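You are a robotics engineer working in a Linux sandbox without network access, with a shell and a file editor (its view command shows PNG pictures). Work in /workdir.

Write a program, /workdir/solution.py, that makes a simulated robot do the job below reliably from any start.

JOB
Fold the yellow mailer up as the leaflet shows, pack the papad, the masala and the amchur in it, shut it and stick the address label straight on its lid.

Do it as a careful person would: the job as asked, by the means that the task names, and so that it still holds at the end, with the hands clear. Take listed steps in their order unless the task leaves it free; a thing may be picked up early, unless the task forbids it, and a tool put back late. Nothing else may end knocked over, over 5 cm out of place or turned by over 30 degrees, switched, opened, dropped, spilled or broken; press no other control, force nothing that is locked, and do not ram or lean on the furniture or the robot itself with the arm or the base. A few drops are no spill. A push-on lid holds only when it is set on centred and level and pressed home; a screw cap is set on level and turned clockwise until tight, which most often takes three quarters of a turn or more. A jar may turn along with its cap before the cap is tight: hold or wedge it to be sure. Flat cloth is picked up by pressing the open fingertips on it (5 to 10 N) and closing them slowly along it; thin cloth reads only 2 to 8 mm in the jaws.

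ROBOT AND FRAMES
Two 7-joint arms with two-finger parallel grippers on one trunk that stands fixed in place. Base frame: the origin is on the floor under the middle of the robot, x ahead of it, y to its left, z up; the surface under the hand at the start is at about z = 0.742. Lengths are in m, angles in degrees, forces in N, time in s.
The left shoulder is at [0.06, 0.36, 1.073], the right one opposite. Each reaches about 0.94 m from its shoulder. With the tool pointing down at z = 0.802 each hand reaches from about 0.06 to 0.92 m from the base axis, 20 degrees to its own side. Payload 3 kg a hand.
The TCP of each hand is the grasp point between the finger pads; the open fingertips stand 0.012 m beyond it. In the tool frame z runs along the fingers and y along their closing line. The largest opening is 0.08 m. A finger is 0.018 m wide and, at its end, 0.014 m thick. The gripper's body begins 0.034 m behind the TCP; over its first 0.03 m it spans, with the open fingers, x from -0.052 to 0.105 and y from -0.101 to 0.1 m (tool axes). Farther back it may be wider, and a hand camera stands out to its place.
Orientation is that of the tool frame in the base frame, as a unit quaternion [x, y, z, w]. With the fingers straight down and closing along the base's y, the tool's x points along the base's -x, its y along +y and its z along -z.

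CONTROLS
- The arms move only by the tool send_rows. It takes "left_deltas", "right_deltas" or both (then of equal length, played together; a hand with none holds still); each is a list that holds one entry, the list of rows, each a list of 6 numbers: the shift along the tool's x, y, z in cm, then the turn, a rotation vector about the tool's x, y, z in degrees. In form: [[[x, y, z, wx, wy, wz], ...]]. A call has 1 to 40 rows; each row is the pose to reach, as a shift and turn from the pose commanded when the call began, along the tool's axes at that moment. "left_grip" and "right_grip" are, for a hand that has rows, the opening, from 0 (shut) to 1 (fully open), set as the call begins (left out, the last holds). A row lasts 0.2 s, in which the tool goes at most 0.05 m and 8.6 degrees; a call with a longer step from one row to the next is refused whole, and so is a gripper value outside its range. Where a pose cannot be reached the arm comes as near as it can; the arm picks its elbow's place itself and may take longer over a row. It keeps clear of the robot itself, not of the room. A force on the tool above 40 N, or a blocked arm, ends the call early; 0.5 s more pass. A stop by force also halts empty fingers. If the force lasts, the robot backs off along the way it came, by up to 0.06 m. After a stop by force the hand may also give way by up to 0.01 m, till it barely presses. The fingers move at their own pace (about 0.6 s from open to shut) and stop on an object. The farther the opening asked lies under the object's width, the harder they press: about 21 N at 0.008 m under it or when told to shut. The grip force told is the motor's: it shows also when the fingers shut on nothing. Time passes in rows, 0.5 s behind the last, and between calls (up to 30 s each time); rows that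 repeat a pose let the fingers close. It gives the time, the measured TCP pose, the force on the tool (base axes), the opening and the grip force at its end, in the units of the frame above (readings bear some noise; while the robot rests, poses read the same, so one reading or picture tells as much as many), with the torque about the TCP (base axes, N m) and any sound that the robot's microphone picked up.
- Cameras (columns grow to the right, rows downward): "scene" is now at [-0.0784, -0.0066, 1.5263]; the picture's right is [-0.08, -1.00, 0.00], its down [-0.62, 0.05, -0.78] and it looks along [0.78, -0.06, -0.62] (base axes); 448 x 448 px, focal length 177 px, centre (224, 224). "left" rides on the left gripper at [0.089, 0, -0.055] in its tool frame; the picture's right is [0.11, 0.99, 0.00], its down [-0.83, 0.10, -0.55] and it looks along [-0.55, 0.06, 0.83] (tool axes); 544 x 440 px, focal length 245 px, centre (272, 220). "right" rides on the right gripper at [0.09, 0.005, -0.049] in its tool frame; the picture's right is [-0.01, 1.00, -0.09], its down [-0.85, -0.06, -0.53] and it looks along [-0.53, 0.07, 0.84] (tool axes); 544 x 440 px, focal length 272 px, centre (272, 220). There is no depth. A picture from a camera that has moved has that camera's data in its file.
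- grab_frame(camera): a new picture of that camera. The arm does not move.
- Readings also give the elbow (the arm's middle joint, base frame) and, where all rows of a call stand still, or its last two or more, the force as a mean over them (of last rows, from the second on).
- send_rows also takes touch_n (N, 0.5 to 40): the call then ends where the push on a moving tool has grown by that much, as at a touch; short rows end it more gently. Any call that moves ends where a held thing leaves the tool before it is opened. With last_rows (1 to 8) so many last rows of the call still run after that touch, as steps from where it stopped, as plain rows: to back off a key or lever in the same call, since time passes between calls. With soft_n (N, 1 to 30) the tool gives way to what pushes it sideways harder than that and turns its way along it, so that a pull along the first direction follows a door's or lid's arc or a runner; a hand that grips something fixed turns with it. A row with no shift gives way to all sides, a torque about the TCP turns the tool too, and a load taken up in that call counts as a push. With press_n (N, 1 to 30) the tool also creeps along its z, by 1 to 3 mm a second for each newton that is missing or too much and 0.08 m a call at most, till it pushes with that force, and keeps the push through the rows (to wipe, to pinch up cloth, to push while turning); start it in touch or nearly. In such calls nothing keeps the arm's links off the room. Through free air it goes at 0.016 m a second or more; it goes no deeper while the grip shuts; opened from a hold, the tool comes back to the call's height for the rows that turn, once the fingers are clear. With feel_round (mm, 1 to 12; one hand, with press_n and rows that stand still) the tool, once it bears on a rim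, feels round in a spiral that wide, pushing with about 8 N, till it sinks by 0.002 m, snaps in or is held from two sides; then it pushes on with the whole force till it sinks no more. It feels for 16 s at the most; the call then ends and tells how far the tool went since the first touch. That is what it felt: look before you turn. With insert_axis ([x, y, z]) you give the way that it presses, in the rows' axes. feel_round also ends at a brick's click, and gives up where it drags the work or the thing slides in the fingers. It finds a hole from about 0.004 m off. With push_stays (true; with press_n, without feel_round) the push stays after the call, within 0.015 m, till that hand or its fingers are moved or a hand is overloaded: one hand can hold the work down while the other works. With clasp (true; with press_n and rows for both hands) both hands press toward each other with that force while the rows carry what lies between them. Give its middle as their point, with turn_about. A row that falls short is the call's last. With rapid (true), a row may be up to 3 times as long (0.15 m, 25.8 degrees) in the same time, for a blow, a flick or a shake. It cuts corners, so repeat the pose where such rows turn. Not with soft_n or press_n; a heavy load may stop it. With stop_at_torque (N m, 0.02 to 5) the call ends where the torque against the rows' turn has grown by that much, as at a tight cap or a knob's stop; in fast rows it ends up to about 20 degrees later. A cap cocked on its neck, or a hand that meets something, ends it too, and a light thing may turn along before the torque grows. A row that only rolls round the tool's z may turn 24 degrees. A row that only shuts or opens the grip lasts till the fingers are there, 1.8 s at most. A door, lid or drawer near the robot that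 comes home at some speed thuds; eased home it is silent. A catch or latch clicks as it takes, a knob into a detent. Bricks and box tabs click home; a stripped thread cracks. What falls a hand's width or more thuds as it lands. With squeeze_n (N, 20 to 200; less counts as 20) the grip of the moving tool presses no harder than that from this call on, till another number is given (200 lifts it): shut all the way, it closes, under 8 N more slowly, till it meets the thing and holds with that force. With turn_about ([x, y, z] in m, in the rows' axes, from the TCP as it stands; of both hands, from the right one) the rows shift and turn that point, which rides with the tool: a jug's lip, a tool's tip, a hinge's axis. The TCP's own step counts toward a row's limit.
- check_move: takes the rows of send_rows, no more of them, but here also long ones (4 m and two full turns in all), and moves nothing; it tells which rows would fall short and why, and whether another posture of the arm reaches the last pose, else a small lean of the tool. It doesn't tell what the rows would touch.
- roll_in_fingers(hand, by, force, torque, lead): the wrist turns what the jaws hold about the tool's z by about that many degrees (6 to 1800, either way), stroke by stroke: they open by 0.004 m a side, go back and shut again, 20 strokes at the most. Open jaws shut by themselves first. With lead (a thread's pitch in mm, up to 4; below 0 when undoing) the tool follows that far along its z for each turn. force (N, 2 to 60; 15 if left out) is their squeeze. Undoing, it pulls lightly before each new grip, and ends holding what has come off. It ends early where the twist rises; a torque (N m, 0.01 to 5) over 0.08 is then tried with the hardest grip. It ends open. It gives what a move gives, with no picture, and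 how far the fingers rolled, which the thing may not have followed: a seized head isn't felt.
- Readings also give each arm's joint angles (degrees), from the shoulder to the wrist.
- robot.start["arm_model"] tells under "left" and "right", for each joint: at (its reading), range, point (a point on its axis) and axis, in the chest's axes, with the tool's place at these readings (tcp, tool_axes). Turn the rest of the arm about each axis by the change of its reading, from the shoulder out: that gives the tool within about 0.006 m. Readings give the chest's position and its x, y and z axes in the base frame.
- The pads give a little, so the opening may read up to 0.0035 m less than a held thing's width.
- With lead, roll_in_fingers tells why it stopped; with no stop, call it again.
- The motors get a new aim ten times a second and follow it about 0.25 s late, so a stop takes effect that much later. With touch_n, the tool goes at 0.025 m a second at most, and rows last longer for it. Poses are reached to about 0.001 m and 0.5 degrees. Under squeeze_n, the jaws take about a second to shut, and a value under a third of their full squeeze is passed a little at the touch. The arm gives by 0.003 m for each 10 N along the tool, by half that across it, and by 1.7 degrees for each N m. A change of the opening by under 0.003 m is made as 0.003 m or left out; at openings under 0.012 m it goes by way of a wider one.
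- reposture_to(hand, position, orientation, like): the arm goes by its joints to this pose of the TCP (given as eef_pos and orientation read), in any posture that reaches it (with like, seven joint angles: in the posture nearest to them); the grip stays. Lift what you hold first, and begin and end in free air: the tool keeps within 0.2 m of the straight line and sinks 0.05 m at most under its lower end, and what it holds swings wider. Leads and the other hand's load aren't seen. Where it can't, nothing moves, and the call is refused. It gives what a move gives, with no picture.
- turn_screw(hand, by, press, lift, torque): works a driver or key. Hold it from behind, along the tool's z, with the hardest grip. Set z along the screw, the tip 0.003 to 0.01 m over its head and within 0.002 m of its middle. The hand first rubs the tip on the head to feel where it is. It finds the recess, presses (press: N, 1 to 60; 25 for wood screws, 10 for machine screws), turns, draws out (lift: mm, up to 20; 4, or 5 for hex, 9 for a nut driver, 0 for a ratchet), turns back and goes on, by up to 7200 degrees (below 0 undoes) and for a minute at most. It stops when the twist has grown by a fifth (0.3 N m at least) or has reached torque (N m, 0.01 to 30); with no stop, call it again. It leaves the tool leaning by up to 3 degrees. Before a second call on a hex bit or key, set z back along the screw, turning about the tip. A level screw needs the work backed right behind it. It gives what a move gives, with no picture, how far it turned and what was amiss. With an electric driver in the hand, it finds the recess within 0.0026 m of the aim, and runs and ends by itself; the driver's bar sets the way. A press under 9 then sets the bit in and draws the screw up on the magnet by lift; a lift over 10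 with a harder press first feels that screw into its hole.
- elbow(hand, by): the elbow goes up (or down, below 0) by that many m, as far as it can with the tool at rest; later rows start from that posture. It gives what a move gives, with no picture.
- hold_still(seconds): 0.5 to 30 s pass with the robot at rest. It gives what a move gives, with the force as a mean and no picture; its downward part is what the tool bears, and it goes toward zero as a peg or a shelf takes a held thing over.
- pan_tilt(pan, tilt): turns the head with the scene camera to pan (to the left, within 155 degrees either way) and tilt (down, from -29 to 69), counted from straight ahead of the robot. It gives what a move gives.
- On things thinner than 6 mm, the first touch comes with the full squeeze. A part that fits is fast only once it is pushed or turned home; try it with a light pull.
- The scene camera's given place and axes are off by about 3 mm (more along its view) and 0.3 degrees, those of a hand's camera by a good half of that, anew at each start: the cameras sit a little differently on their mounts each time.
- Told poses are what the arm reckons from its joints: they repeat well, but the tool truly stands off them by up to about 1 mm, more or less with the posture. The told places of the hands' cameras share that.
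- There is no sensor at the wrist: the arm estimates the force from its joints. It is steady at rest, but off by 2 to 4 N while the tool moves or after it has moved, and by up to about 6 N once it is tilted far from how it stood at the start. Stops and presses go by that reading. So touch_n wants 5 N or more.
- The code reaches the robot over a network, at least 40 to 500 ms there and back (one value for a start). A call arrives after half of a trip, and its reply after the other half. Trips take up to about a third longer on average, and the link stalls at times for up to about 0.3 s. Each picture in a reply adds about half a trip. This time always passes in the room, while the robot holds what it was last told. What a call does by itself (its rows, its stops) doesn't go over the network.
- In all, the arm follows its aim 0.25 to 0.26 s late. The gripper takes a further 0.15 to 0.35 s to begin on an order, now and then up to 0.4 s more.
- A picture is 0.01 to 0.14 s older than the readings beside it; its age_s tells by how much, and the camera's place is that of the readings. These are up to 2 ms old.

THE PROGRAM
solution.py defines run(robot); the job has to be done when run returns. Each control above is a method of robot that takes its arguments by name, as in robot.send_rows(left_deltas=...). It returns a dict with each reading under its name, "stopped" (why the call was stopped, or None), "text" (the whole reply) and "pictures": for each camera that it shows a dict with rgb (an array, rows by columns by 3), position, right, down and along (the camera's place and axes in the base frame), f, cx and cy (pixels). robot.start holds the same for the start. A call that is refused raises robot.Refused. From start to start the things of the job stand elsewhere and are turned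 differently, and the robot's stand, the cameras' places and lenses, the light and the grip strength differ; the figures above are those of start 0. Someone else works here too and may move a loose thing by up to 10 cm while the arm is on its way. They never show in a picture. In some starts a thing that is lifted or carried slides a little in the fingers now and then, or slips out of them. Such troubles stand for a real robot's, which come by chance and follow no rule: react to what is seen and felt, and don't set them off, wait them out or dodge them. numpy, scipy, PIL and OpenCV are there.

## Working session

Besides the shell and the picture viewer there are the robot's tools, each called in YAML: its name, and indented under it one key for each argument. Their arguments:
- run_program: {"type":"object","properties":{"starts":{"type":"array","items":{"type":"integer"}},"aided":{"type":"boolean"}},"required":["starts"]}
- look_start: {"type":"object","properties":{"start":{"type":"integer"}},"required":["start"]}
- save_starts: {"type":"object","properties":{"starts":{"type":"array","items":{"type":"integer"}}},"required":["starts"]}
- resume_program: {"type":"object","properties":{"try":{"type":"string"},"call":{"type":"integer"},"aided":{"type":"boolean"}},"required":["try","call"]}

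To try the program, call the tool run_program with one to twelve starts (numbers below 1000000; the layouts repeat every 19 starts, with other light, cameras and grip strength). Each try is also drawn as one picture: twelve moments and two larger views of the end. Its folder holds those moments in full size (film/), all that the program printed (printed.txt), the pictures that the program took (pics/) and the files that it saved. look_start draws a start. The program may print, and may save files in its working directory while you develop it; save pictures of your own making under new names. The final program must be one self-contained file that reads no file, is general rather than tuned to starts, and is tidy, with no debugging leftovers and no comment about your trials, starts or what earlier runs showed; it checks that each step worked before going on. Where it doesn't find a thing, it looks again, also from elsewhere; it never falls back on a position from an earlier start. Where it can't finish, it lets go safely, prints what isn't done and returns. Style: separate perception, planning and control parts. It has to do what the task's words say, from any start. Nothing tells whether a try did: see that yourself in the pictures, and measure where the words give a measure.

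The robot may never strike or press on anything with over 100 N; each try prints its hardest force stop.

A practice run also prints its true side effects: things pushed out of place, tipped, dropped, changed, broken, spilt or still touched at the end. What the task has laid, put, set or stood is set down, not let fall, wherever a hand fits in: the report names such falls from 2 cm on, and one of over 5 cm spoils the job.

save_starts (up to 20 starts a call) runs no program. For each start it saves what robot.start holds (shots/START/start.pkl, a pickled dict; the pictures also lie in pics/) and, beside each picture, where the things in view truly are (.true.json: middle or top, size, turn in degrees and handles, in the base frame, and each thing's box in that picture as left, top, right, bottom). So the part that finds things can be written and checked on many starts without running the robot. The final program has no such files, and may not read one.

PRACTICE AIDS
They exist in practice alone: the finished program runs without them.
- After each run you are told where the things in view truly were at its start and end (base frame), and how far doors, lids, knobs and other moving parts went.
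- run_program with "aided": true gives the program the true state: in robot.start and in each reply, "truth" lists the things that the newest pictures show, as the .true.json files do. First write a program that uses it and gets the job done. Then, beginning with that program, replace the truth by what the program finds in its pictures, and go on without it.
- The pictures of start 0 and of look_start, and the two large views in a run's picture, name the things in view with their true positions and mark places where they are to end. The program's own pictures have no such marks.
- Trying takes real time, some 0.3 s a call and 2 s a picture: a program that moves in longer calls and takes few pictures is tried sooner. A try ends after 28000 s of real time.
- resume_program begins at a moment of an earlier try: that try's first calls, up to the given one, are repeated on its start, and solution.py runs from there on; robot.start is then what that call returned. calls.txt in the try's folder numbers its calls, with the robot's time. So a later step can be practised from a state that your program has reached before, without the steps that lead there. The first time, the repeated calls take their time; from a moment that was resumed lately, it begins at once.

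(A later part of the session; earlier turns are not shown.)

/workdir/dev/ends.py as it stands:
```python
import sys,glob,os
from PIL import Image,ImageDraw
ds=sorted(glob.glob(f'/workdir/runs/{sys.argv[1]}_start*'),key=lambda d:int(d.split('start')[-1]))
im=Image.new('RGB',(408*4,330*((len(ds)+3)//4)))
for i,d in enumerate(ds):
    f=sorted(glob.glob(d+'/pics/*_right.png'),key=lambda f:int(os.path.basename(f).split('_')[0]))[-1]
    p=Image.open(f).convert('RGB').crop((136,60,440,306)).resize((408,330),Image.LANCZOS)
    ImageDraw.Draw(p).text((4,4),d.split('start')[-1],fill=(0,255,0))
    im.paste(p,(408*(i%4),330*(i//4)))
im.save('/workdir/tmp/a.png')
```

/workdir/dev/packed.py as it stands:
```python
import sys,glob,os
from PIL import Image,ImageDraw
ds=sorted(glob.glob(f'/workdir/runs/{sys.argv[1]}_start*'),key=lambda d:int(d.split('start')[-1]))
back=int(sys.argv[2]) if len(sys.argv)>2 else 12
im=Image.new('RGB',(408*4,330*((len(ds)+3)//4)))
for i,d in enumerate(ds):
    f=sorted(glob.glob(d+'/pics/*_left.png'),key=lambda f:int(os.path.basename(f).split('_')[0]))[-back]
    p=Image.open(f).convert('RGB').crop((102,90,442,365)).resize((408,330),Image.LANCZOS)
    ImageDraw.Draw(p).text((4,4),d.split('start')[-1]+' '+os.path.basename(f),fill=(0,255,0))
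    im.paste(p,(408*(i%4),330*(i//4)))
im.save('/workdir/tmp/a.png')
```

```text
truly, parts that move: yellow mailer right lid wing turns from 90 (shut) to 0 (open) degrees: 0 at the start, 0 to 156 on the way, 92.2 at the end; yellow mailer tuck flap turns from 90 (shut) to 0 (open) degrees: -0 at the start, -0.1 to 128.5 on the way, 88.1 at the end; yellow mailer lid turns from 90 (shut) to 0 (open) degrees: -0 at the start, -0 to 91.5 on the way, 91.5 at the end; yellow mailer right back ear turns from 90 (shut) to 0 (open) degrees: 0 at the start, -6.7 to 137.3 on the way, 89.5 at the end; yellow mailer back wall turns from 90 (shut) to 0 (open) degrees: -0 at the start, -0 to 91.3 on the way, 91 at the end; yellow mailer left front ear turns from 90 (shut) to 0 (open) degrees: -0 at the start, -11.4 to 137.2 on the way, 89.5 at the end; yellow mailer right wall top turns from 90 (shut) to 0 (open) degrees: -0 at the start, -0.2 to 98.9 on the way, 86.2 at the end; yellow mailer right outer wall turns from 90 (shut) to 0 (open) degrees: -0 at the start, -1.3 to 90.4 on the way, 89.5 at the end
The mailer is folded, packed, shut and labelled.

start 148: the program ran to its end; ended at 794 s after 405 calls; force stops 3, the hardest at 57 N; side effects: none; picture: runs/100_start148/film.png
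truly, at the start (base frame, m): yellow mailer middle [0.492, -0.24, 0.749], turned 34.0 degrees; papad middle [0.432, 0.181, 0.757], turned 159.0 degrees; yellow mailer inside top [0.489, -0.236, 0.751], turned 34.0 degrees; masala middle [0.62, 0.139, 0.757], turned -125.0 degrees; amchur middle [0.61, 0.037, 0.758], turned -157.0 degrees; address label middle [0.507, -0.499, 0.823], turned -143.0 degrees; yellow mailer left front ear middle [0.443, -0.369, 0.749], turned to -0.0 degrees (shut 90.0, open 0.0); label feeder middle [0.535, -0.535, 0.785], turned -143.0 degrees; yellow mailer left outer wall middle [0.393, -0.307, 0.749], turned to -0.0 degrees (shut 90.0, open 0.0); yellow mailer left wall top middle [0.369, -0.324, 0.749], turned to -0.0 degrees (shut 90.0, open 0.0); yellow mailer front wall middle [0.537, -0.306, 0.749], turned to 0.0 degrees (shut 90.0, open 0.0); yellow mailer left inner wall middle [0.345, -0.34, 0.749], turned to 0.0 degrees (shut 90.0, open 0.0); yellow mailer left back ear middle [0.354, -0.239, 0.749], turned to 0.0 degrees (shut 90.0, open 0.0); yellow mailer back wall middle [0.446, -0.174, 0.749], turned to -0.0 degrees (shut 90.0, open 0.0); yellow mailer right front ear middle [0.629, -0.241, 0.749], turned to -0.0 degrees (shut 90.0, open 0.0); yellow mailer right outer wall middle [0.59, -0.172, 0.749], turned to -0.0 degrees (shut 90.0, open 0.0)
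truly, at the end (base frame, m): yellow mailer middle [0.507, 0.018, 0.749], turned -81.0 degrees; papad middle [0.747, 0.144, 0.757], turned 122.0 degrees; yellow mailer inside top [0.511, 0.019, 0.751], turned -81.0 degrees; masala middle [0.782, 0.029, 0.757], turned -58.0 degrees; amchur middle [0.826, 0.158, 0.758], turned 122.0 degrees; address label middle [0.507, -0.499, 0.823], turned -143.0 degrees; yellow mailer left lid wing middle [0.544, 0.126, 0.854], turned to -0.8 degrees (shut 90.0, open 0.0); yellow mailer right lid wing middle [0.576, -0.072, 0.854], turned to 0.1 degrees (shut 90.0, open 0.0); yellow mailer tuck flap middle [0.558, 0.026, 0.929], turned to 0.0 degrees (shut 90.0, open 0.0); yellow mailer right inner wall middle [0.525, -0.092, 0.817], turned to 4.8 degrees (shut 90.0, open 0.0); yellow mailer left wall top middle [0.492, 0.107, 0.802], turned to 87.6 degrees (shut 90.0, open 0.0); yellow mailer right wall top middle [0.527, -0.106, 0.792], turned to 65.3 degrees (shut 90.0, open 0.0); yellow mailer lid middle [0.56, 0.027, 0.854], turned to 3.1 degrees (shut 90.0, open 0.0); yellow mailer left outer wall middle [0.492, 0.11, 0.776], turned to 89.5 degrees (shut 90.0, open 0.0); yellow mailer left inner wall middle [0.493, 0.103, 0.777], turned to 91.6 degrees (shut 90.0, open 0.0); yellow mailer right front ear middle [0.492, -0.076, 0.774], turned to 87.2 degrees (shut 90.0, open 0.0)
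truly, parts that move: yellow mailer left front ear turns from 90 (shut) to 0 (open) degrees: -0 at the start, -10.6 to 138.3 on the way, 89.5 at the end; yellow mailer left outer wall turns from 90 (shut) to 0 (open) degrees: -0 at the start, -0 to 90.6 on the way, 89.5 at the end; yellow mailer left wall top turns from 90 (shut) to 0 (open) degrees: -0 at the start, -0.1 to 87.7 on the way, 87.6 at the end; yellow mailer front wall turns from 90 (shut) to 0 (open) degrees: 0 at the start, 0 to 139.6 on the way, 91.1 at the end; yellow mailer left inner wall turns from 90 (shut) to 0 (open) degrees: 0 at the start, 0 to 130.3 on the way, 91.6 at the end; yellow mailer left back ear turns from 90 (shut) to 0 (open) degrees: 0 at the start, -6.8 to 138.7 on the way, 89.4 at the end; yellow mailer back wall turns from 90 (shut) to 0 (open) degrees: -0 at the start, -0 to 88.5 on the way, 88.5 at the end; yellow mailer right front ear turns from 90 (shut) to 0 (open) degrees: -0 at the start, -10.6 to 139.3 on the way, 87.2 at the end
While trying to roll the right wall over: stopped in row 6 (left hand): the force on the tool passed its limit at 40 N (the readings are from after the stop); the commanded pose is now the measured one
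While trying to roll the right wall over: stopped in row 5 (right hand): the force on the tool passed its limit at 44 N (the readings are from after the stop); the commanded pose is now the measured one
While trying to roll the right wall over: stopped in row 3 (right hand): the force on the tool passed its limit at 57 N (the readings are from after the stop); the commanded pose is now the measured one
Not done: roll the right wall over; pack the papad; pack the masala; pack the amchur; fold in the right wing; fold in the left wing; fold the flap; shut the lid; turn the box for labelling; take the label; lay the label on the lid; press the label on straight

start 149: the program ran to its end; ended at 1025 s after 546 calls; force stops 0; side effects: none; picture: runs/100_start149/film.png
truly, at the start (base frame, m): yellow mailer middle [0.62, 0.015, 0.743], turned -120.0 degrees; papad middle [0.605, 0.407, 0.75], turned 152.0 degrees; yellow mailer inside top [0.624, 0.012, 0.745], turned -120.0 degrees; masala middle [0.72, 0.282, 0.751], turned 67.0 degrees; amchur middle [0.557, 0.223, 0.752], turned 109.0 degrees; address label middle [0.732, -0.323, 0.817], turned -100.0 degrees; yellow mailer right back ear middle [0.641, -0.116, 0.743], turned to 0.0 degrees (shut 90.0, open 0.0); yellow mailer right wall top middle [0.548, -0.109, 0.743], turned to -0.0 degrees (shut 90.0, open 0.0); yellow mailer right outer wall middle [0.564, -0.081, 0.743], turned to -0.0 degrees (shut 90.0, open 0.0); yellow mailer right inner wall middle [0.532, -0.136, 0.743], turned to -0.0 degrees (shut 90.0, open 0.0); yellow mailer right lid wing middle [0.72, -0.15, 0.743], turned to 0.0 degrees (shut 90.0, open 0.0); yellow mailer back wall middle [0.694, -0.028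, 0.743], turned to -0.0 degrees (shut 90.0, open 0.0); yellow mailer right front ear middle [0.496, -0.032, 0.743], turned to -0.0 degrees (shut 90.0, open 0.0); yellow mailer lid middle [0.766, -0.07, 0.743], turned to -0.0 degrees (shut 90.0, open 0.0); yellow mailer front wall middle [0.547, 0.057, 0.743], turned to 0.0 degrees (shut 90.0, open 0.0); label feeder middle [0.777, -0.33, 0.779], turned -100.0 degrees
truly, at the end (base frame, m): address label middle [0.593, 0.054, 0.801], turned -80.0 degrees; yellow mailer right wall top middle [0.601, -0.005, 0.801], turned to 93.4 degrees (shut 90.0, open 0.0); yellow mailer left wall top middle [0.575, 0.15, 0.801], turned to 88.0 degrees (shut 90.0, open 0.0); yellow mailer right lid wing middle [0.601, 0.004, 0.778], turned to 92.5 degrees (shut 90.0, open 0.0); yellow mailer right outer wall middle [0.602, -0.009, 0.772], turned to 89.5 degrees (shut 90.0, open 0.0); yellow mailer left lid wing middle [0.577, 0.142, 0.778], turned to 88.9 degrees (shut 90.0, open 0.0); yellow mailer left outer wall middle [0.574, 0.153, 0.772], turned to 89.5 degrees (shut 90.0, open 0.0); yellow mailer right inner wall middle [0.601, -0.002, 0.772], turned to 85.9 degrees (shut 90.0, open 0.0); yellow mailer left inner wall middle [0.575, 0.146, 0.773], turned to 91.2 degrees (shut 90.0, open 0.0); yellow mailer lid middle [0.589, 0.072, 0.799], turned to 91.5 degrees (shut 90.0, open 0.0); yellow mailer front wall middle [0.533, 0.063, 0.772], turned to 89.4 degrees (shut 90.0, open 0.0); yellow mailer tuck flap middle [0.536, 0.063, 0.771], turned to 88.0 degrees (shut 90.0, open 0.0); yellow mailer back wall middle [0.643, 0.082, 0.772], turned to 90.9 degrees (shut 90.0, open 0.0); label feeder middle [0.777, -0.33, 0.779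], turned -100.0 degrees; mailer leaflet middle [0.993, -0.057, 0.874], turned -90.0 degrees
truly, parts that move: yellow mailer right back ear turns from 90 (shut) to 0 (open) degrees: 0 at the start, -6 to 136.1 on the way, 89.5 at the end; yellow mailer right wall top turns from 90 (shut) to 0 (open) degrees: -0 at the start, -0.1 to 93.5 on the way, 93.4 at the end; yellow mailer right outer wall turns from 90 (shut) to 0 (open) degrees: -0 at the start, -0.9 to 90.4 on the way, 89.5 at the end; yellow mailer right inner wall turns from 90 (shut) to 0 (open) degrees: -0 at the start, -0 to 110.7 on the way, 85.9 at the end; yellow mailer right lid wing turns from 90 (shut) to 0 (open) degrees: 0 at the start, 0 to 156.3 on the way, 92.5 at the end; yellow mailer back wall turns from 90 (shut) to 0 (open) degrees: -0 at the start, -0 to 91.3 on the way, 90.9 at the end; yellow mailer right front ear turns from 90 (shut) to 0 (open) degrees: -0 at the start, -10.1 to 141.2 on the way, 89.5 at the end; yellow mailer lid turns from 90 (shut) to 0 (open) degrees: -0 at the start, -0 to 91.5 on the way, 91.5 at the end
The mailer is folded, packed, shut and labelled.

start 226: the program ran to its end; ended at 1155 s after 613 calls; force stops 0; side effects: none; picture: runs/100_start226/film.png
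truly, at the start (base frame, m): yellow mailer middle [0.421, -0.297, 0.748], turned -85.0 degrees; papad middle [0.637, -0.011, 0.756], turned -112.0 degrees; yellow mailer inside top [0.426, -0.297, 0.749], turned -85.0 degrees; masala middle [0.548, -0.099, 0.757], turned 20.0 degrees; amchur middle [0.563, 0.06, 0.757], turned -123.0 degrees; address label middle [0.411, -0.587, 0.822], turned -130.0 degrees; label feeder middle [0.446, -0.617, 0.784], turned -130.0 degrees; yellow mailer right inner wall middle [0.437, -0.48, 0.748], turned to -0.0 degrees (shut 90.0, open 0.0); yellow mailer right wall top middle [0.435, -0.449, 0.748], turned to -0.0 degrees (shut 90.0, open 0.0); yellow mailer right outer wall middle [0.432, -0.417, 0.748], turned to -0.0 degrees (shut 90.0, open 0.0); yellow mailer right back ear middle [0.513, -0.402, 0.748], turned to 0.0 degrees (shut 90.0, open 0.0); yellow mailer right front ear middle [0.349, -0.416, 0.748], turned to -0.0 degrees (shut 90.0, open 0.0); yellow mailer right lid wing middle [0.596, -0.384, 0.748], turned to 0.0 degrees (shut 90.0, open 0.0); yellow mailer back wall middle [0.505, -0.29, 0.748], turned to -0.0 degrees (shut 90.0, open 0.0); yellow mailer front wall middle [0.338, -0.305, 0.748], turned to 0.0 degrees (shut 90.0, open 0.0); yellow mailer left lid wing middle [0.579, -0.182, 0.748], turned to 0.0 degrees (shut 90.0, open 0.0)
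truly, at the end (base frame, m): address label middle [0.482, -0.044, 0.805], turned -83.0 degrees; yellow mailer left wall top middle [0.464, 0.065, 0.806], turned to 78.1 degrees (shut 90.0, open 0.0); yellow mailer right wall top middle [0.488, -0.111, 0.805], turned to 93.4 degrees (shut 90.0, open 0.0); yellow mailer right lid wing middle [0.488, -0.102, 0.782], turned to 91.6 degrees (shut 90.0, open 0.0); yellow mailer left lid wing middle [0.467, 0.057, 0.782], turned to 90.5 degrees (shut 90.0, open 0.0); yellow mailer right outer wall middle [0.488, -0.114, 0.777], turned to 89.5 degrees (shut 90.0, open 0.0); yellow mailer left outer wall middle [0.464, 0.068, 0.777], turned to 89.6 degrees (shut 90.0, open 0.0); yellow mailer left inner wall middle [0.465, 0.061, 0.779], turned to 101.1 degrees (shut 90.0, open 0.0); yellow mailer right inner wall middle [0.487, -0.107, 0.777], turned to 85.8 degrees (shut 90.0, open 0.0); yellow mailer lid middle [0.477, -0.023, 0.803], turned to 91.4 degrees (shut 90.0, open 0.0); yellow mailer front wall middle [0.421, -0.03, 0.776], turned to 89.4 degrees (shut 90.0, open 0.0); yellow mailer tuck flap middle [0.424, -0.03, 0.776], turned to 88.2 degrees (shut 90.0, open 0.0); yellow mailer back wall middle [0.53, -0.016, 0.777], turned to 91.1 degrees (shut 90.0, open 0.0); mailer leaflet middle [0.826, -0.325, 0.879], turned -105.0 degrees
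truly, parts that move: yellow mailer right inner wall turns from 90 (shut) to 0 (open) degrees: -0 at the start, -0 to 129.3 on the way, 85.8 at the end; yellow mailer right wall top turns from 90 (shut) to 0 (open) degrees: -0 at the start, -0.3 to 94.9 on the way, 93.4 at the end; yellow mailer right outer wall turns from 90 (shut) to 0 (open) degrees: -0 at the start, -0.9 to 90.5 on the way, 89.5 at the end; yellow mailer right back ear turns from 90 (shut) to 0 (open) degrees: 0 at the start, -6.8 to 136.2 on the way, 89.5 at the end; yellow mailer right front ear turns from 90 (shut) to 0 (open) degrees: -0 at the start, -12 to 139.2 on the way, 89.5 at the end; yellow mailer right lid wing turns from 90 (shut) to 0 (open) degrees: 0 at the start, 0 to 154.3 on the way, 91.6 at the end; yellow mailer back wall turns from 90 (shut) to 0 (open) degrees: -0 at the start, -0 to 91.3 on the way, 91.1 at the end; yellow mailer front wall turns from 90 (shut) to 0 (open) degrees: 0 at the start, 0 to 140.4 on the way, 89.4 at the end
While trying to put the masala aside: stopped in row 1 (left hand): the held thing left the tool; the commanded pose is now the measured one
The mailer is folded, packed, shut and labelled.

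start 151: the program ran to its end; ended at 1083 s after 575 calls; force stops 0; side effects: none; picture: runs/100_start151/film.png
truly, at the start (base frame, m): yellow mailer middle [0.598, -0.146, 0.749], turned -167.0 degrees; papad middle [0.704, 0.206, 0.756], turned -25.0 degrees; yellow mailer inside top [0.599, -0.15, 0.751], turned -167.0 degrees; masala middle [0.504, 0.01, 0.757], turned 159.0 degrees; amchur middle [0.587, 0.18, 0.758], turned 114.0 degrees; address label middle [0.419, -0.544, 0.823], turned -79.0 degrees; yellow mailer right lid wing middle [0.546, -0.32, 0.749], turned to 0.0 degrees (shut 90.0, open 0.0); yellow mailer lid middle [0.634, -0.3, 0.749], turned to -0.0 degrees (shut 90.0, open 0.0); yellow mailer right back ear middle [0.517, -0.245, 0.749], turned to 0.0 degrees (shut 90.0, open 0.0); yellow mailer back wall middle [0.616, -0.223, 0.749], turned to -0.0 degrees (shut 90.0, open 0.0); yellow mailer tuck flap middle [0.651, -0.372, 0.749], turned to -0.0 degrees (shut 90.0, open 0.0); yellow mailer left lid wing middle [0.722, -0.279, 0.749], turned to 0.0 degrees (shut 90.0, open 0.0); yellow mailer right outer wall middle [0.492, -0.17, 0.749], turned to -0.0 degrees (shut 90.0, open 0.0); yellow mailer right wall top middle [0.462, -0.177, 0.749], turned to -0.0 degrees (shut 90.0, open 0.0); yellow mailer left back ear middle [0.715, -0.199, 0.749], turned to 0.0 degrees (shut 90.0, open 0.0); yellow mailer right inner wall middle [0.434, -0.184, 0.749], turned to -0.0 degrees (shut 90.0, open 0.0)
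truly, at the end (base frame, m): address label middle [0.561, -0.061, 0.802], turned -73.0 degrees; yellow mailer left wall top middle [0.53, 0.036, 0.803], turned to 79.8 degrees (shut 90.0, open 0.0); yellow mailer right wall top middle [0.579, -0.115, 0.802], turned to 93.5 degrees (shut 90.0, open 0.0); yellow mailer left outer wall middle [0.529, 0.039, 0.776], turned to 89.6 degrees (shut 90.0, open 0.0); yellow mailer left lid wing middle [0.534, 0.028, 0.781], turned to 91.0 degrees (shut 90.0, open 0.0); yellow mailer left inner wall middle [0.532, 0.032, 0.778], turned to 99.3 degrees (shut 90.0, open 0.0); yellow mailer right lid wing middle [0.577, -0.107, 0.781], turned to 90.1 degrees (shut 90.0, open 0.0); yellow mailer right outer wall middle [0.58, -0.118, 0.776], turned to 89.5 degrees (shut 90.0, open 0.0); yellow mailer right inner wall middle [0.577, -0.111, 0.776], turned to 85.7 degrees (shut 90.0, open 0.0); yellow mailer lid middle [0.555, -0.039, 0.8], turned to 91.5 degrees (shut 90.0, open 0.0); yellow mailer front wall middle [0.504, -0.056, 0.776], turned to 89.4 degrees (shut 90.0, open 0.0); yellow mailer tuck flap middle [0.507, -0.055, 0.775], turned to 88.0 degrees (shut 90.0, open 0.0); yellow mailer back wall middle [0.605, -0.023, 0.776], turned to 91.1 degrees (shut 90.0, open 0.0); mailer leaflet middle [0.902, -0.264, 0.88], turned -106.0 degrees; label feeder middle [0.464, -0.536, 0.785], turned -79.0 degrees
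truly, parts that move: yellow mailer right lid wing turns from 90 (shut) to 0 (open) degrees: 0 at the start, 0 to 152.1 on the way, 90.1 at the end; yellow mailer lid turns from 90 (shut) to 0 (open) degrees: -0 at the start, -0 to 91.5 on the way, 91.5 at the end; yellow mailer right back ear turns from 90 (shut) to 0 (open) degrees: 0 at the start, -6.7 to 135.7 on the way, 89.4 at the end; yellow mailer back wall turns from 90 (shut) to 0 (open) degrees: -0 at the start, -0 to 91.4 on the way, 91.1 at the end; yellow mailer tuck flap turns from 90 (shut) to 0 (open) degrees: -0 at the start, -0 to 125.8 on the way, 88 at the end; yellow mailer left lid wing turns from 90 (shut) to 0 (open) degrees: 0 at the start, -1.4 to 153.9 on the way, 91 at the end; yellow mailer right outer wall turns from 90 (shut) to 0 (open) degrees: -0 at the start, -0.7 to 90.5 on the way, 89.5 at the end; yellow mailer right wall top turns from 90 (shut) to 0 (open) degrees: -0 at the start, -0.2 to 99.3 on the way, 93.5 at the end
While trying to put the masala aside: the masala is no longer there
While trying to take the label: it found no way there; nothing moved
The mailer is folded, packed, shut and labelled.

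start 152: the program ran to its end; ended at 1247 s after 590 calls; force stops 0; side effects: none; picture: runs/100_start152/film.png
truly, at the start (base frame, m): yellow mailer middle [0.52, -0.26, 0.744], turned -100.0 degrees; papad middle [0.598, 0.066, 0.751], turned 90.0 degrees; yellow mailer inside top [0.524, -0.261, 0.745], turned -100.0 degrees; masala middle [0.573, 0.168, 0.752], turned -62.0 degrees; amchur middle [0.802, -0.16, 0.753], turned -111.0 degrees; address label middle [0.692, -0.547, 0.818], turned -119.0 degrees; yellow mailer right outer wall middle [0.497, -0.384, 0.744], turned to -0.0 degrees (shut 90.0, open 0.0); yellow mailer right front ear middle [0.418, -0.358, 0.744], turned to -0.0 degrees (shut 90.0, open 0.0); yellow mailer right wall top middle [0.491, -0.418, 0.744], turned to -0.0 degrees (shut 90.0, open 0.0); yellow mailer right back ear middle [0.58, -0.387, 0.744], turned to 0.0 degrees (shut 90.0, open 0.0); yellow mailer front wall middle [0.438, -0.245, 0.744], turned to -0.0 degrees (shut 90.0, open 0.0); yellow mailer right inner wall middle [0.485, -0.452, 0.744], turned to -0.0 degrees (shut 90.0, open 0.0); yellow mailer back wall middle [0.603, -0.275, 0.744], turned to -0.0 degrees (shut 90.0, open 0.0); yellow mailer right lid wing middle [0.665, -0.395, 0.744], turned to 0.0 degrees (shut 90.0, open 0.0); yellow mailer lid middle [0.684, -0.29, 0.744], turned to -0.0 degrees (shut 90.0, open 0.0); yellow mailer left outer wall middle [0.543, -0.136, 0.744], turned to -0.0 degrees (shut 90.0, open 0.0)
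truly, at the end (base frame, m): address label middle [0.603, -0.132, 0.806], turned -77.0 degrees; yellow mailer right wall top middle [0.62, -0.198, 0.807], turned to 93.5 degrees (shut 90.0, open 0.0); yellow mailer left wall top middle [0.575, -0.021, 0.807], turned to 78.1 degrees (shut 90.0, open 0.0); yellow mailer right lid wing middle [0.619, -0.189, 0.781], turned to 91.9 degrees (shut 90.0, open 0.0); yellow mailer right outer wall middle [0.621, -0.201, 0.776], turned to 89.6 degrees (shut 90.0, open 0.0); yellow mailer right inner wall middle [0.619, -0.194, 0.776], turned to 85.8 degrees (shut 90.0, open 0.0); yellow mailer left lid wing middle [0.578, -0.028, 0.781], turned to 89.9 degrees (shut 90.0, open 0.0); yellow mailer left outer wall middle [0.574, -0.018, 0.776], turned to 89.7 degrees (shut 90.0, open 0.0); yellow mailer left inner wall middle [0.576, -0.024, 0.778], turned to 101.1 degrees (shut 90.0, open 0.0); yellow mailer lid middle [0.598, -0.109, 0.804], turned to 91.5 degrees (shut 90.0, open 0.0); yellow mailer front wall middle [0.546, -0.122, 0.775], turned to 89.4 degrees (shut 90.0, open 0.0); yellow mailer tuck flap middle [0.549, -0.122, 0.774], turned to 88.1 degrees (shut 90.0, open 0.0); yellow mailer back wall middle [0.648, -0.097, 0.776], turned to 91.1 degrees (shut 90.0, open 0.0); mailer leaflet middle [0.966, -0.34, 0.875], turned -99.0 degrees; label feeder middle [0.732, -0.569, 0.78], turned -119.0 degrees
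truly, parts that move: yellow mailer right outer wall turns from 90 (shut) to 0 (open) degrees: -0 at the start, -1.5 to 90.4 on the way, 89.6 at the end; yellow mailer right front ear turns from 90 (shut) to 0 (open) degrees: -0 at the start, -12 to 140.5 on the way, 89.5 at the end; yellow mailer right wall top turns from 90 (shut) to 0 (open) degrees: -0 at the start, -0.2 to 98.4 on the way, 93.5 at the end; yellow mailer right back ear turns from 90 (shut) to 0 (open) degrees: 0 at the start, -6.7 to 137.9 on the way, 89.5 at the end; yellow mailer front wall turns from 90 (shut) to 0 (open) degrees: -0 at the start, -0 to 140.7 on the way, 89.4 at the end; yellow mailer right inner wall turns from 90 (shut) to 0 (open) degrees: -0 at the start, -0 to 111.3 on the way, 85.8 at the end; yellow mailer back wall turns from 90 (shut) to 0 (open) degrees: -0 at the start, -0 to 91.2 on the way, 91.1 at the end; yellow mailer right lid wing turns from 90 (shut) to 0 (open) degrees: 0 at the start, 0 to 154.8 on the way, 91.9 at the end
The mailer is folded, packed, shut and labelled.

start 153: the program ran to its end; ended at 1054 s after 572 calls; force stops 0; side effects: none; picture: runs/100_start153/film.png
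truly, at the start (base frame, m): yellow mailer middle [0.55, -0.05, 0.743], turned -104.0 degrees; papad middle [0.538, 0.202, 0.75], turned 65.0 degrees; yellow mailer inside top [0.555, -0.051, 0.744], turned -104.0 degrees; masala middle [0.59, 0.313, 0.751], turned -50.0 degrees; amchur middle [0.7, 0.273, 0.751], turned 118.0 degrees; address label middle [0.724, -0.361, 0.817], turned -104.0 degrees; yellow mailer right back ear middle [0.606, -0.176, 0.743], turned to 0.0 degrees (shut 90.0, open 0.0); yellow mailer right lid wing middle [0.692, -0.189, 0.743], turned to 0.0 degrees (shut 90.0, open 0.0); yellow mailer right inner wall middle [0.504, -0.233, 0.743], turned to -0.0 degrees (shut 90.0, open 0.0); yellow mailer right wall top middle [0.512, -0.2, 0.743], turned to -0.0 degrees (shut 90.0, open 0.0); label feeder middle [0.768, -0.372, 0.779], turned -104.0 degrees; yellow mailer right outer wall middle [0.521, -0.166, 0.743], turned to -0.0 degrees (shut 90.0, open 0.0); yellow mailer back wall middle [0.634, -0.071, 0.743], turned to -0.0 degrees (shut 90.0, open 0.0); yellow mailer lid middle [0.716, -0.092, 0.743], turned to -0.0 degrees (shut 90.0, open 0.0); yellow mailer tuck flap middle [0.794, -0.112, 0.743], turned to -0.0 degrees (shut 90.0, open 0.0); yellow mailer right front ear middle [0.442, -0.135, 0.743], turned to -0.0 degrees (shut 90.0, open 0.0)
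truly, at the end (base frame, m): address label middle [0.538, 0.01, 0.805], turned -80.0 degrees; yellow mailer right wall top middle [0.549, -0.054, 0.806], turned to 94.6 degrees (shut 90.0, open 0.0); yellow mailer left wall top middle [0.521, 0.113, 0.807], turned to 82.4 degrees (shut 90.0, open 0.0); yellow mailer right lid wing middle [0.549, -0.045, 0.78], turned to 91.9 degrees (shut 90.0, open 0.0); yellow mailer left lid wing middle [0.523, 0.105, 0.78], turned to 91.7 degrees (shut 90.0, open 0.0); yellow mailer right outer wall middle [0.55, -0.057, 0.775], turned to 89.6 degrees (shut 90.0, open 0.0); yellow mailer left outer wall middle [0.52, 0.117, 0.775], turned to 89.6 degrees (shut 90.0, open 0.0); yellow mailer left inner wall middle [0.522, 0.109, 0.776], turned to 96.9 degrees (shut 90.0, open 0.0); yellow mailer right inner wall middle [0.548, -0.05, 0.775], turned to 84.8 degrees (shut 90.0, open 0.0); yellow mailer lid middle [0.535, 0.03, 0.804], turned to 91.5 degrees (shut 90.0, open 0.0); yellow mailer front wall middle [0.481, 0.02, 0.774], turned to 89.4 degrees (shut 90.0, open 0.0); yellow mailer tuck flap middle [0.484, 0.021, 0.773], turned to 88.1 degrees (shut 90.0, open 0.0); yellow mailer back wall middle [0.588, 0.038, 0.775], turned to 91.0 degrees (shut 90.0, open 0.0); label feeder middle [0.768, -0.372, 0.779], turned -104.0 degrees
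truly, parts that move: yellow mailer right back ear turns from 90 (shut) to 0 (open) degrees: 0 at the start, -6.7 to 135 on the way, 89.5 at the end; yellow mailer right lid wing turns from 90 (shut) to 0 (open) degrees: 0 at the start, 0 to 155.6 on the way, 91.9 at the end; yellow mailer right inner wall turns from 90 (shut) to 0 (open) degrees: -0 at the start, -0 to 109.5 on the way, 84.8 at the end; yellow mailer right wall top turns from 90 (shut) to 0 (open) degrees: -0 at the start, -0.2 to 98.9 on the way, 94.6 at the end; yellow mailer right outer wall turns from 90 (shut) to 0 (open) degrees: -0 at the start, -1.2 to 90.4 on the way, 89.6 at the end; yellow mailer back wall turns from 90 (shut) to 0 (open) degrees: -0 at the start, -0 to 91.2 on the way, 91 at the end; yellow mailer lid turns from 90 (shut) to 0 (open) degrees: -0 at the start, -0 to 91.5 on the way, 91.5 at the end; yellow mailer tuck flap turns from 90 (shut) to 0 (open) degrees: -0 at the start, -0 to 128.6 on the way, 88.1 at the end
While trying to pack the papad: the papad is no longer there
The mailer is folded, packed, shut and labelled.

start 154: the program ran to its end; ended at 1114 s after 545 calls; force stops 0; side effects: none; picture: runs/100_start154/film.png
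truly, at the start (base frame, m): yellow mailer middle [0.556, -0.086, 0.736], turned -105.0 degrees; papad middle [0.75, 0.143, 0.743], turned 168.0 degrees; yellow mailer inside top [0.56, -0.087, 0.737], turned -105.0 degrees; masala middle [0.517, 0.314, 0.745], turned 95.0 degrees; amchur middle [0.418, 0.195, 0.744], turned 73.0 degrees; address label middle [0.656, -0.448, 0.81], turned -117.0 degrees; yellow mailer right back ear middle [0.6, -0.215, 0.736], turned to 0.0 degrees (shut 90.0, open 0.0); yellow mailer right lid wing middle [0.677, -0.225, 0.736], turned to 0.0 degrees (shut 90.0, open 0.0); yellow mailer right outer wall middle [0.524, -0.204, 0.736], turned to -0.0 degrees (shut 90.0, open 0.0); yellow mailer right wall top middle [0.516, -0.233, 0.736], turned to -0.0 degrees (shut 90.0, open 0.0); yellow mailer back wall middle [0.631, -0.106, 0.736], turned to -0.0 degrees (shut 90.0, open 0.0); yellow mailer left inner wall middle [0.603, 0.089, 0.736], turned to 0.0 degrees (shut 90.0, open 0.0); yellow mailer right inner wall middle [0.509, -0.261, 0.736], turned to 0.0 degrees (shut 90.0, open 0.0); yellow mailer lid middle [0.704, -0.126, 0.736], turned to -0.0 degrees (shut 90.0, open 0.0); yellow mailer left wall top middle [0.596, 0.061, 0.736], turned to -0.0 degrees (shut 90.0, open 0.0); yellow mailer left front ear middle [0.512, 0.044, 0.736], turned to -0.0 degrees (shut 90.0, open 0.0)
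truly, at the end (base frame, m): address label middle [0.554, -0.074, 0.789], turned -74.0 degrees; yellow mailer left wall top middle [0.522, 0.036, 0.79], turned to 83.5 degrees (shut 90.0, open 0.0); yellow mailer right wall top middle [0.573, -0.141, 0.789], turned to 93.4 degrees (shut 90.0, open 0.0); yellow mailer right lid wing middle [0.572, -0.133, 0.768], turned to 89.4 degrees (shut 90.0, open 0.0); yellow mailer left lid wing middle [0.525, 0.029, 0.768], turned to 90.1 degrees (shut 90.0, open 0.0); yellow mailer right outer wall middle [0.574, -0.144, 0.763], turned to 89.5 degrees (shut 90.0, open 0.0); yellow mailer left outer wall middle [0.521, 0.039, 0.763], turned to 89.5 degrees (shut 90.0, open 0.0); yellow mailer left inner wall middle [0.523, 0.032, 0.764], turned to 95.7 degrees (shut 90.0, open 0.0); yellow mailer right inner wall middle [0.572, -0.137, 0.763], turned to 85.8 degrees (shut 90.0, open 0.0); yellow mailer lid middle [0.548, -0.052, 0.787], turned to 91.5 degrees (shut 90.0, open 0.0); yellow mailer front wall middle [0.498, -0.066, 0.762], turned to 89.4 degrees (shut 90.0, open 0.0); yellow mailer tuck flap middle [0.501, -0.066, 0.762], turned to 88.0 degrees (shut 90.0, open 0.0); yellow mailer back wall middle [0.595, -0.039, 0.763], turned to 91.1 degrees (shut 90.0, open 0.0); label feeder middle [0.696, -0.469, 0.772], turned -117.0 degrees; mailer leaflet middle [0.933, -0.119, 0.867], turned -82.0 degrees
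truly, parts that move: yellow mailer right back ear turns from 90 (shut) to 0 (open) degrees: 0 at the start, -6.7 to 134.5 on the way, 89.4 at the end; yellow mailer right lid wing turns from 90 (shut) to 0 (open) degrees: 0 at the start, 0 to 152.1 on the way, 89.4 at the end; yellow mailer right outer wall turns from 90 (shut) to 0 (open) degrees: -0 at the start, -1.3 to 90.6 on the way, 89.5 at the end; yellow mailer right wall top turns from 90 (shut) to 0 (open) degrees: -0 at the start, -0.2 to 95.1 on the way, 93.4 at the end; yellow mailer back wall turns from 90 (shut) to 0 (open) degrees: -0 at the start, -0 to 91.4 on the way, 91.1 at the end; yellow mailer left inner wall turns from 90 (shut) to 0 (open) degrees: 0 at the start, 0 to 131.6 on the way, 95.7 at the end; yellow mailer right inner wall turns from 90 (shut) to 0 (open) degrees: 0 at the start, 0 to 126.3 on the way, 85.8 at the end; yellow mailer lid turns from 90 (shut) to 0 (open) degrees: -0 at the start, -0.8 to 91.5 on the way, 91.5 at the end
The mailer is folded, packed, shut and labelled.
```

```bash
cd /workdir && python3 dev/ends.py 100 && cp tmp/a.png tmp/ends100.png && python3 dev/packed.py 100 && cp tmp/a.png tmp/packed100.png; ls runs/100_start148 runs/100_start148/film; ls runs/100_start148/pics | tail -30; tail -130 runs/100_start148/calls.txt | cut -c1-150 | head -140
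```

```text
runs/100_start148:
calls.txt
film
film.png
pics
printed.txt
solution.py

runs/100_start148/film:
00_0s.png
01_38s.png
02_139s.png
03_217s.png
04_292s.png
05_393s.png
06_493s.png
07_549s.png
08_593s.png
09_661s.png
10_746s.png
11_794s.png
389_left.json
389_left.png
390_right.json
390_right.png
391_scene.json
391_scene.png
400_left.json
400_left.png
401_right.json
401_right.png
402_scene.json
402_scene.png
406_left.json
406_left.png
407_right.json
407_right.png
408_scene.json
408_scene.png
416_left.json
416_left.png
417_right.json
417_right.png
418_scene.json
418_scene.png
435_left.json
435_left.png
436_right.json
436_right.png
437_scene.json
437_scene.png
276 597.4 s send_rows
277 598.5 s send_rows
278 599.6 s send_rows
279 600.6 s send_rows
280 601.9 s send_rows
281 602.0 s grab_frame
282 602.1 s grab_frame
283 602.3 s grab_frame
284 607.0 s send_rows
285 608.5 s send_rows
286 611.5 s send_rows
287 613.7 s send_rows
288 616.0 s send_rows
289 617.0 s send_rows
290 618.2 s send_rows
291 619.4 s send_rows
292 621.2 s send_rows
293 622.4 s send_rows
294 625.3 s send_rows
295 627.1 s send_rows
296 628.7 s send_rows
297 631.5 s send_rows
298 633.0 s send_rows
299 636.0 s send_rows
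300 637.6 s send_rows
301 640.8 s send_rows
302 642.3 s send_rows
303 644.0 s send_rows
304 646.6 s send_rows
305 648.8 s send_rows
306 651.0 s send_rows
307 651.1 s grab_frame
308 651.3 s grab_frame
309 651.5 s grab_frame
310 658.9 s reposture_to
311 661.0 s send_rows
312 661.1 s grab_frame
313 661.3 s grab_frame
314 661.4 s grab_frame
315 665.3 s send_rows
316 666.3 s send_rows
317 667.3 s send_rows
318 668.3 s send_rows
319 669.4 s send_rows
320 670.4 s send_rows
321 670.5 s grab_frame
322 670.7 s grab_frame
323 670.8 s grab_frame
324 675.5 s send_rows
325 677.0 s send_rows
326 677.8 s send_rows
327 680.8 s send_rows
328 683.0 s send_rows
329 685.2 s send_rows
330 686.3 s send_rows
331 687.5 s send_rows
332 688.7 s send_rows
333 690.6 s send_rows
334 692.4 s send_rows
335 694.9 s send_rows
336 697.1 s send_rows
337 699.3 s send_rows
338 700.1 s send_rows
339 700.2 s grab_frame
340 700.4 s grab_frame
341 700.6 s grab_frame
342 706.0 s send_rows
343 706.1 s grab_frame
344 706.2 s grab_frame
345 706.4 s grab_frame
346 710.1 s send_rows
347 711.1 s send_rows
348 712.1 s send_rows
349 713.1 s send_rows
350 714.2 s send_rows
351 715.2 s send_rows
352 716.2 s send_rows
353 716.4 s grab_frame
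354 716.5 s grab_frame
355 716.7 s grab_frame
356 722.7 s send_rows
357 724.5 s send_rows
358 725.9 s send_rows
359 727.7 s send_rows
360 730.1 s send_rows
361 732.4 s send_rows
362 734.6 s send_rows
363 735.4 s send_rows
364 735.5 s grab_frame
365 735.7 s grab_frame
366 735.8 s grab_frame
367 740.2 s reposture_to
368 743.5 s reposture_to
369 745.8 s send_rows
370 745.9 s grab_frame
371 746.0 s grab_frame
372 746.2 s grab_frame
373 749.9 s send_rows
374 751.1 s send_rows
375 752.1 s send_rows
376 753.1 s send_rows
377 754.1 s send_rows
378 755.3 s send_rows
379 756.4 s send_rows
380 756.5 s grab_frame
381 756.6 s grab_frame
382 756.8 s grab_frame
383 761.3 s send_rows
384 762.7 s send_rows
385 763.5 s send_rows
386 764.3 s send_rows
387 767.3 s send_rows
388 769.6 s send_rows
389 771.8 s send_rows
390 772.8 s send_rows
391 774.0 s send_rows
392 775.1 s send_rows
393 776.7 s send_rows
394 778.5 s send_rows
395 781.0 s send_rows
396 783.2 s send_rows
397 785.4 s send_rows
398 786.2 s send_rows
399 786.4 s grab_frame
400 786.5 s grab_frame
401 786.7 s grab_frame
402 791.0 s send_rows
403 791.8 s send_rows
404 792.6 s send_rows
405 793.5 s send_rows
```

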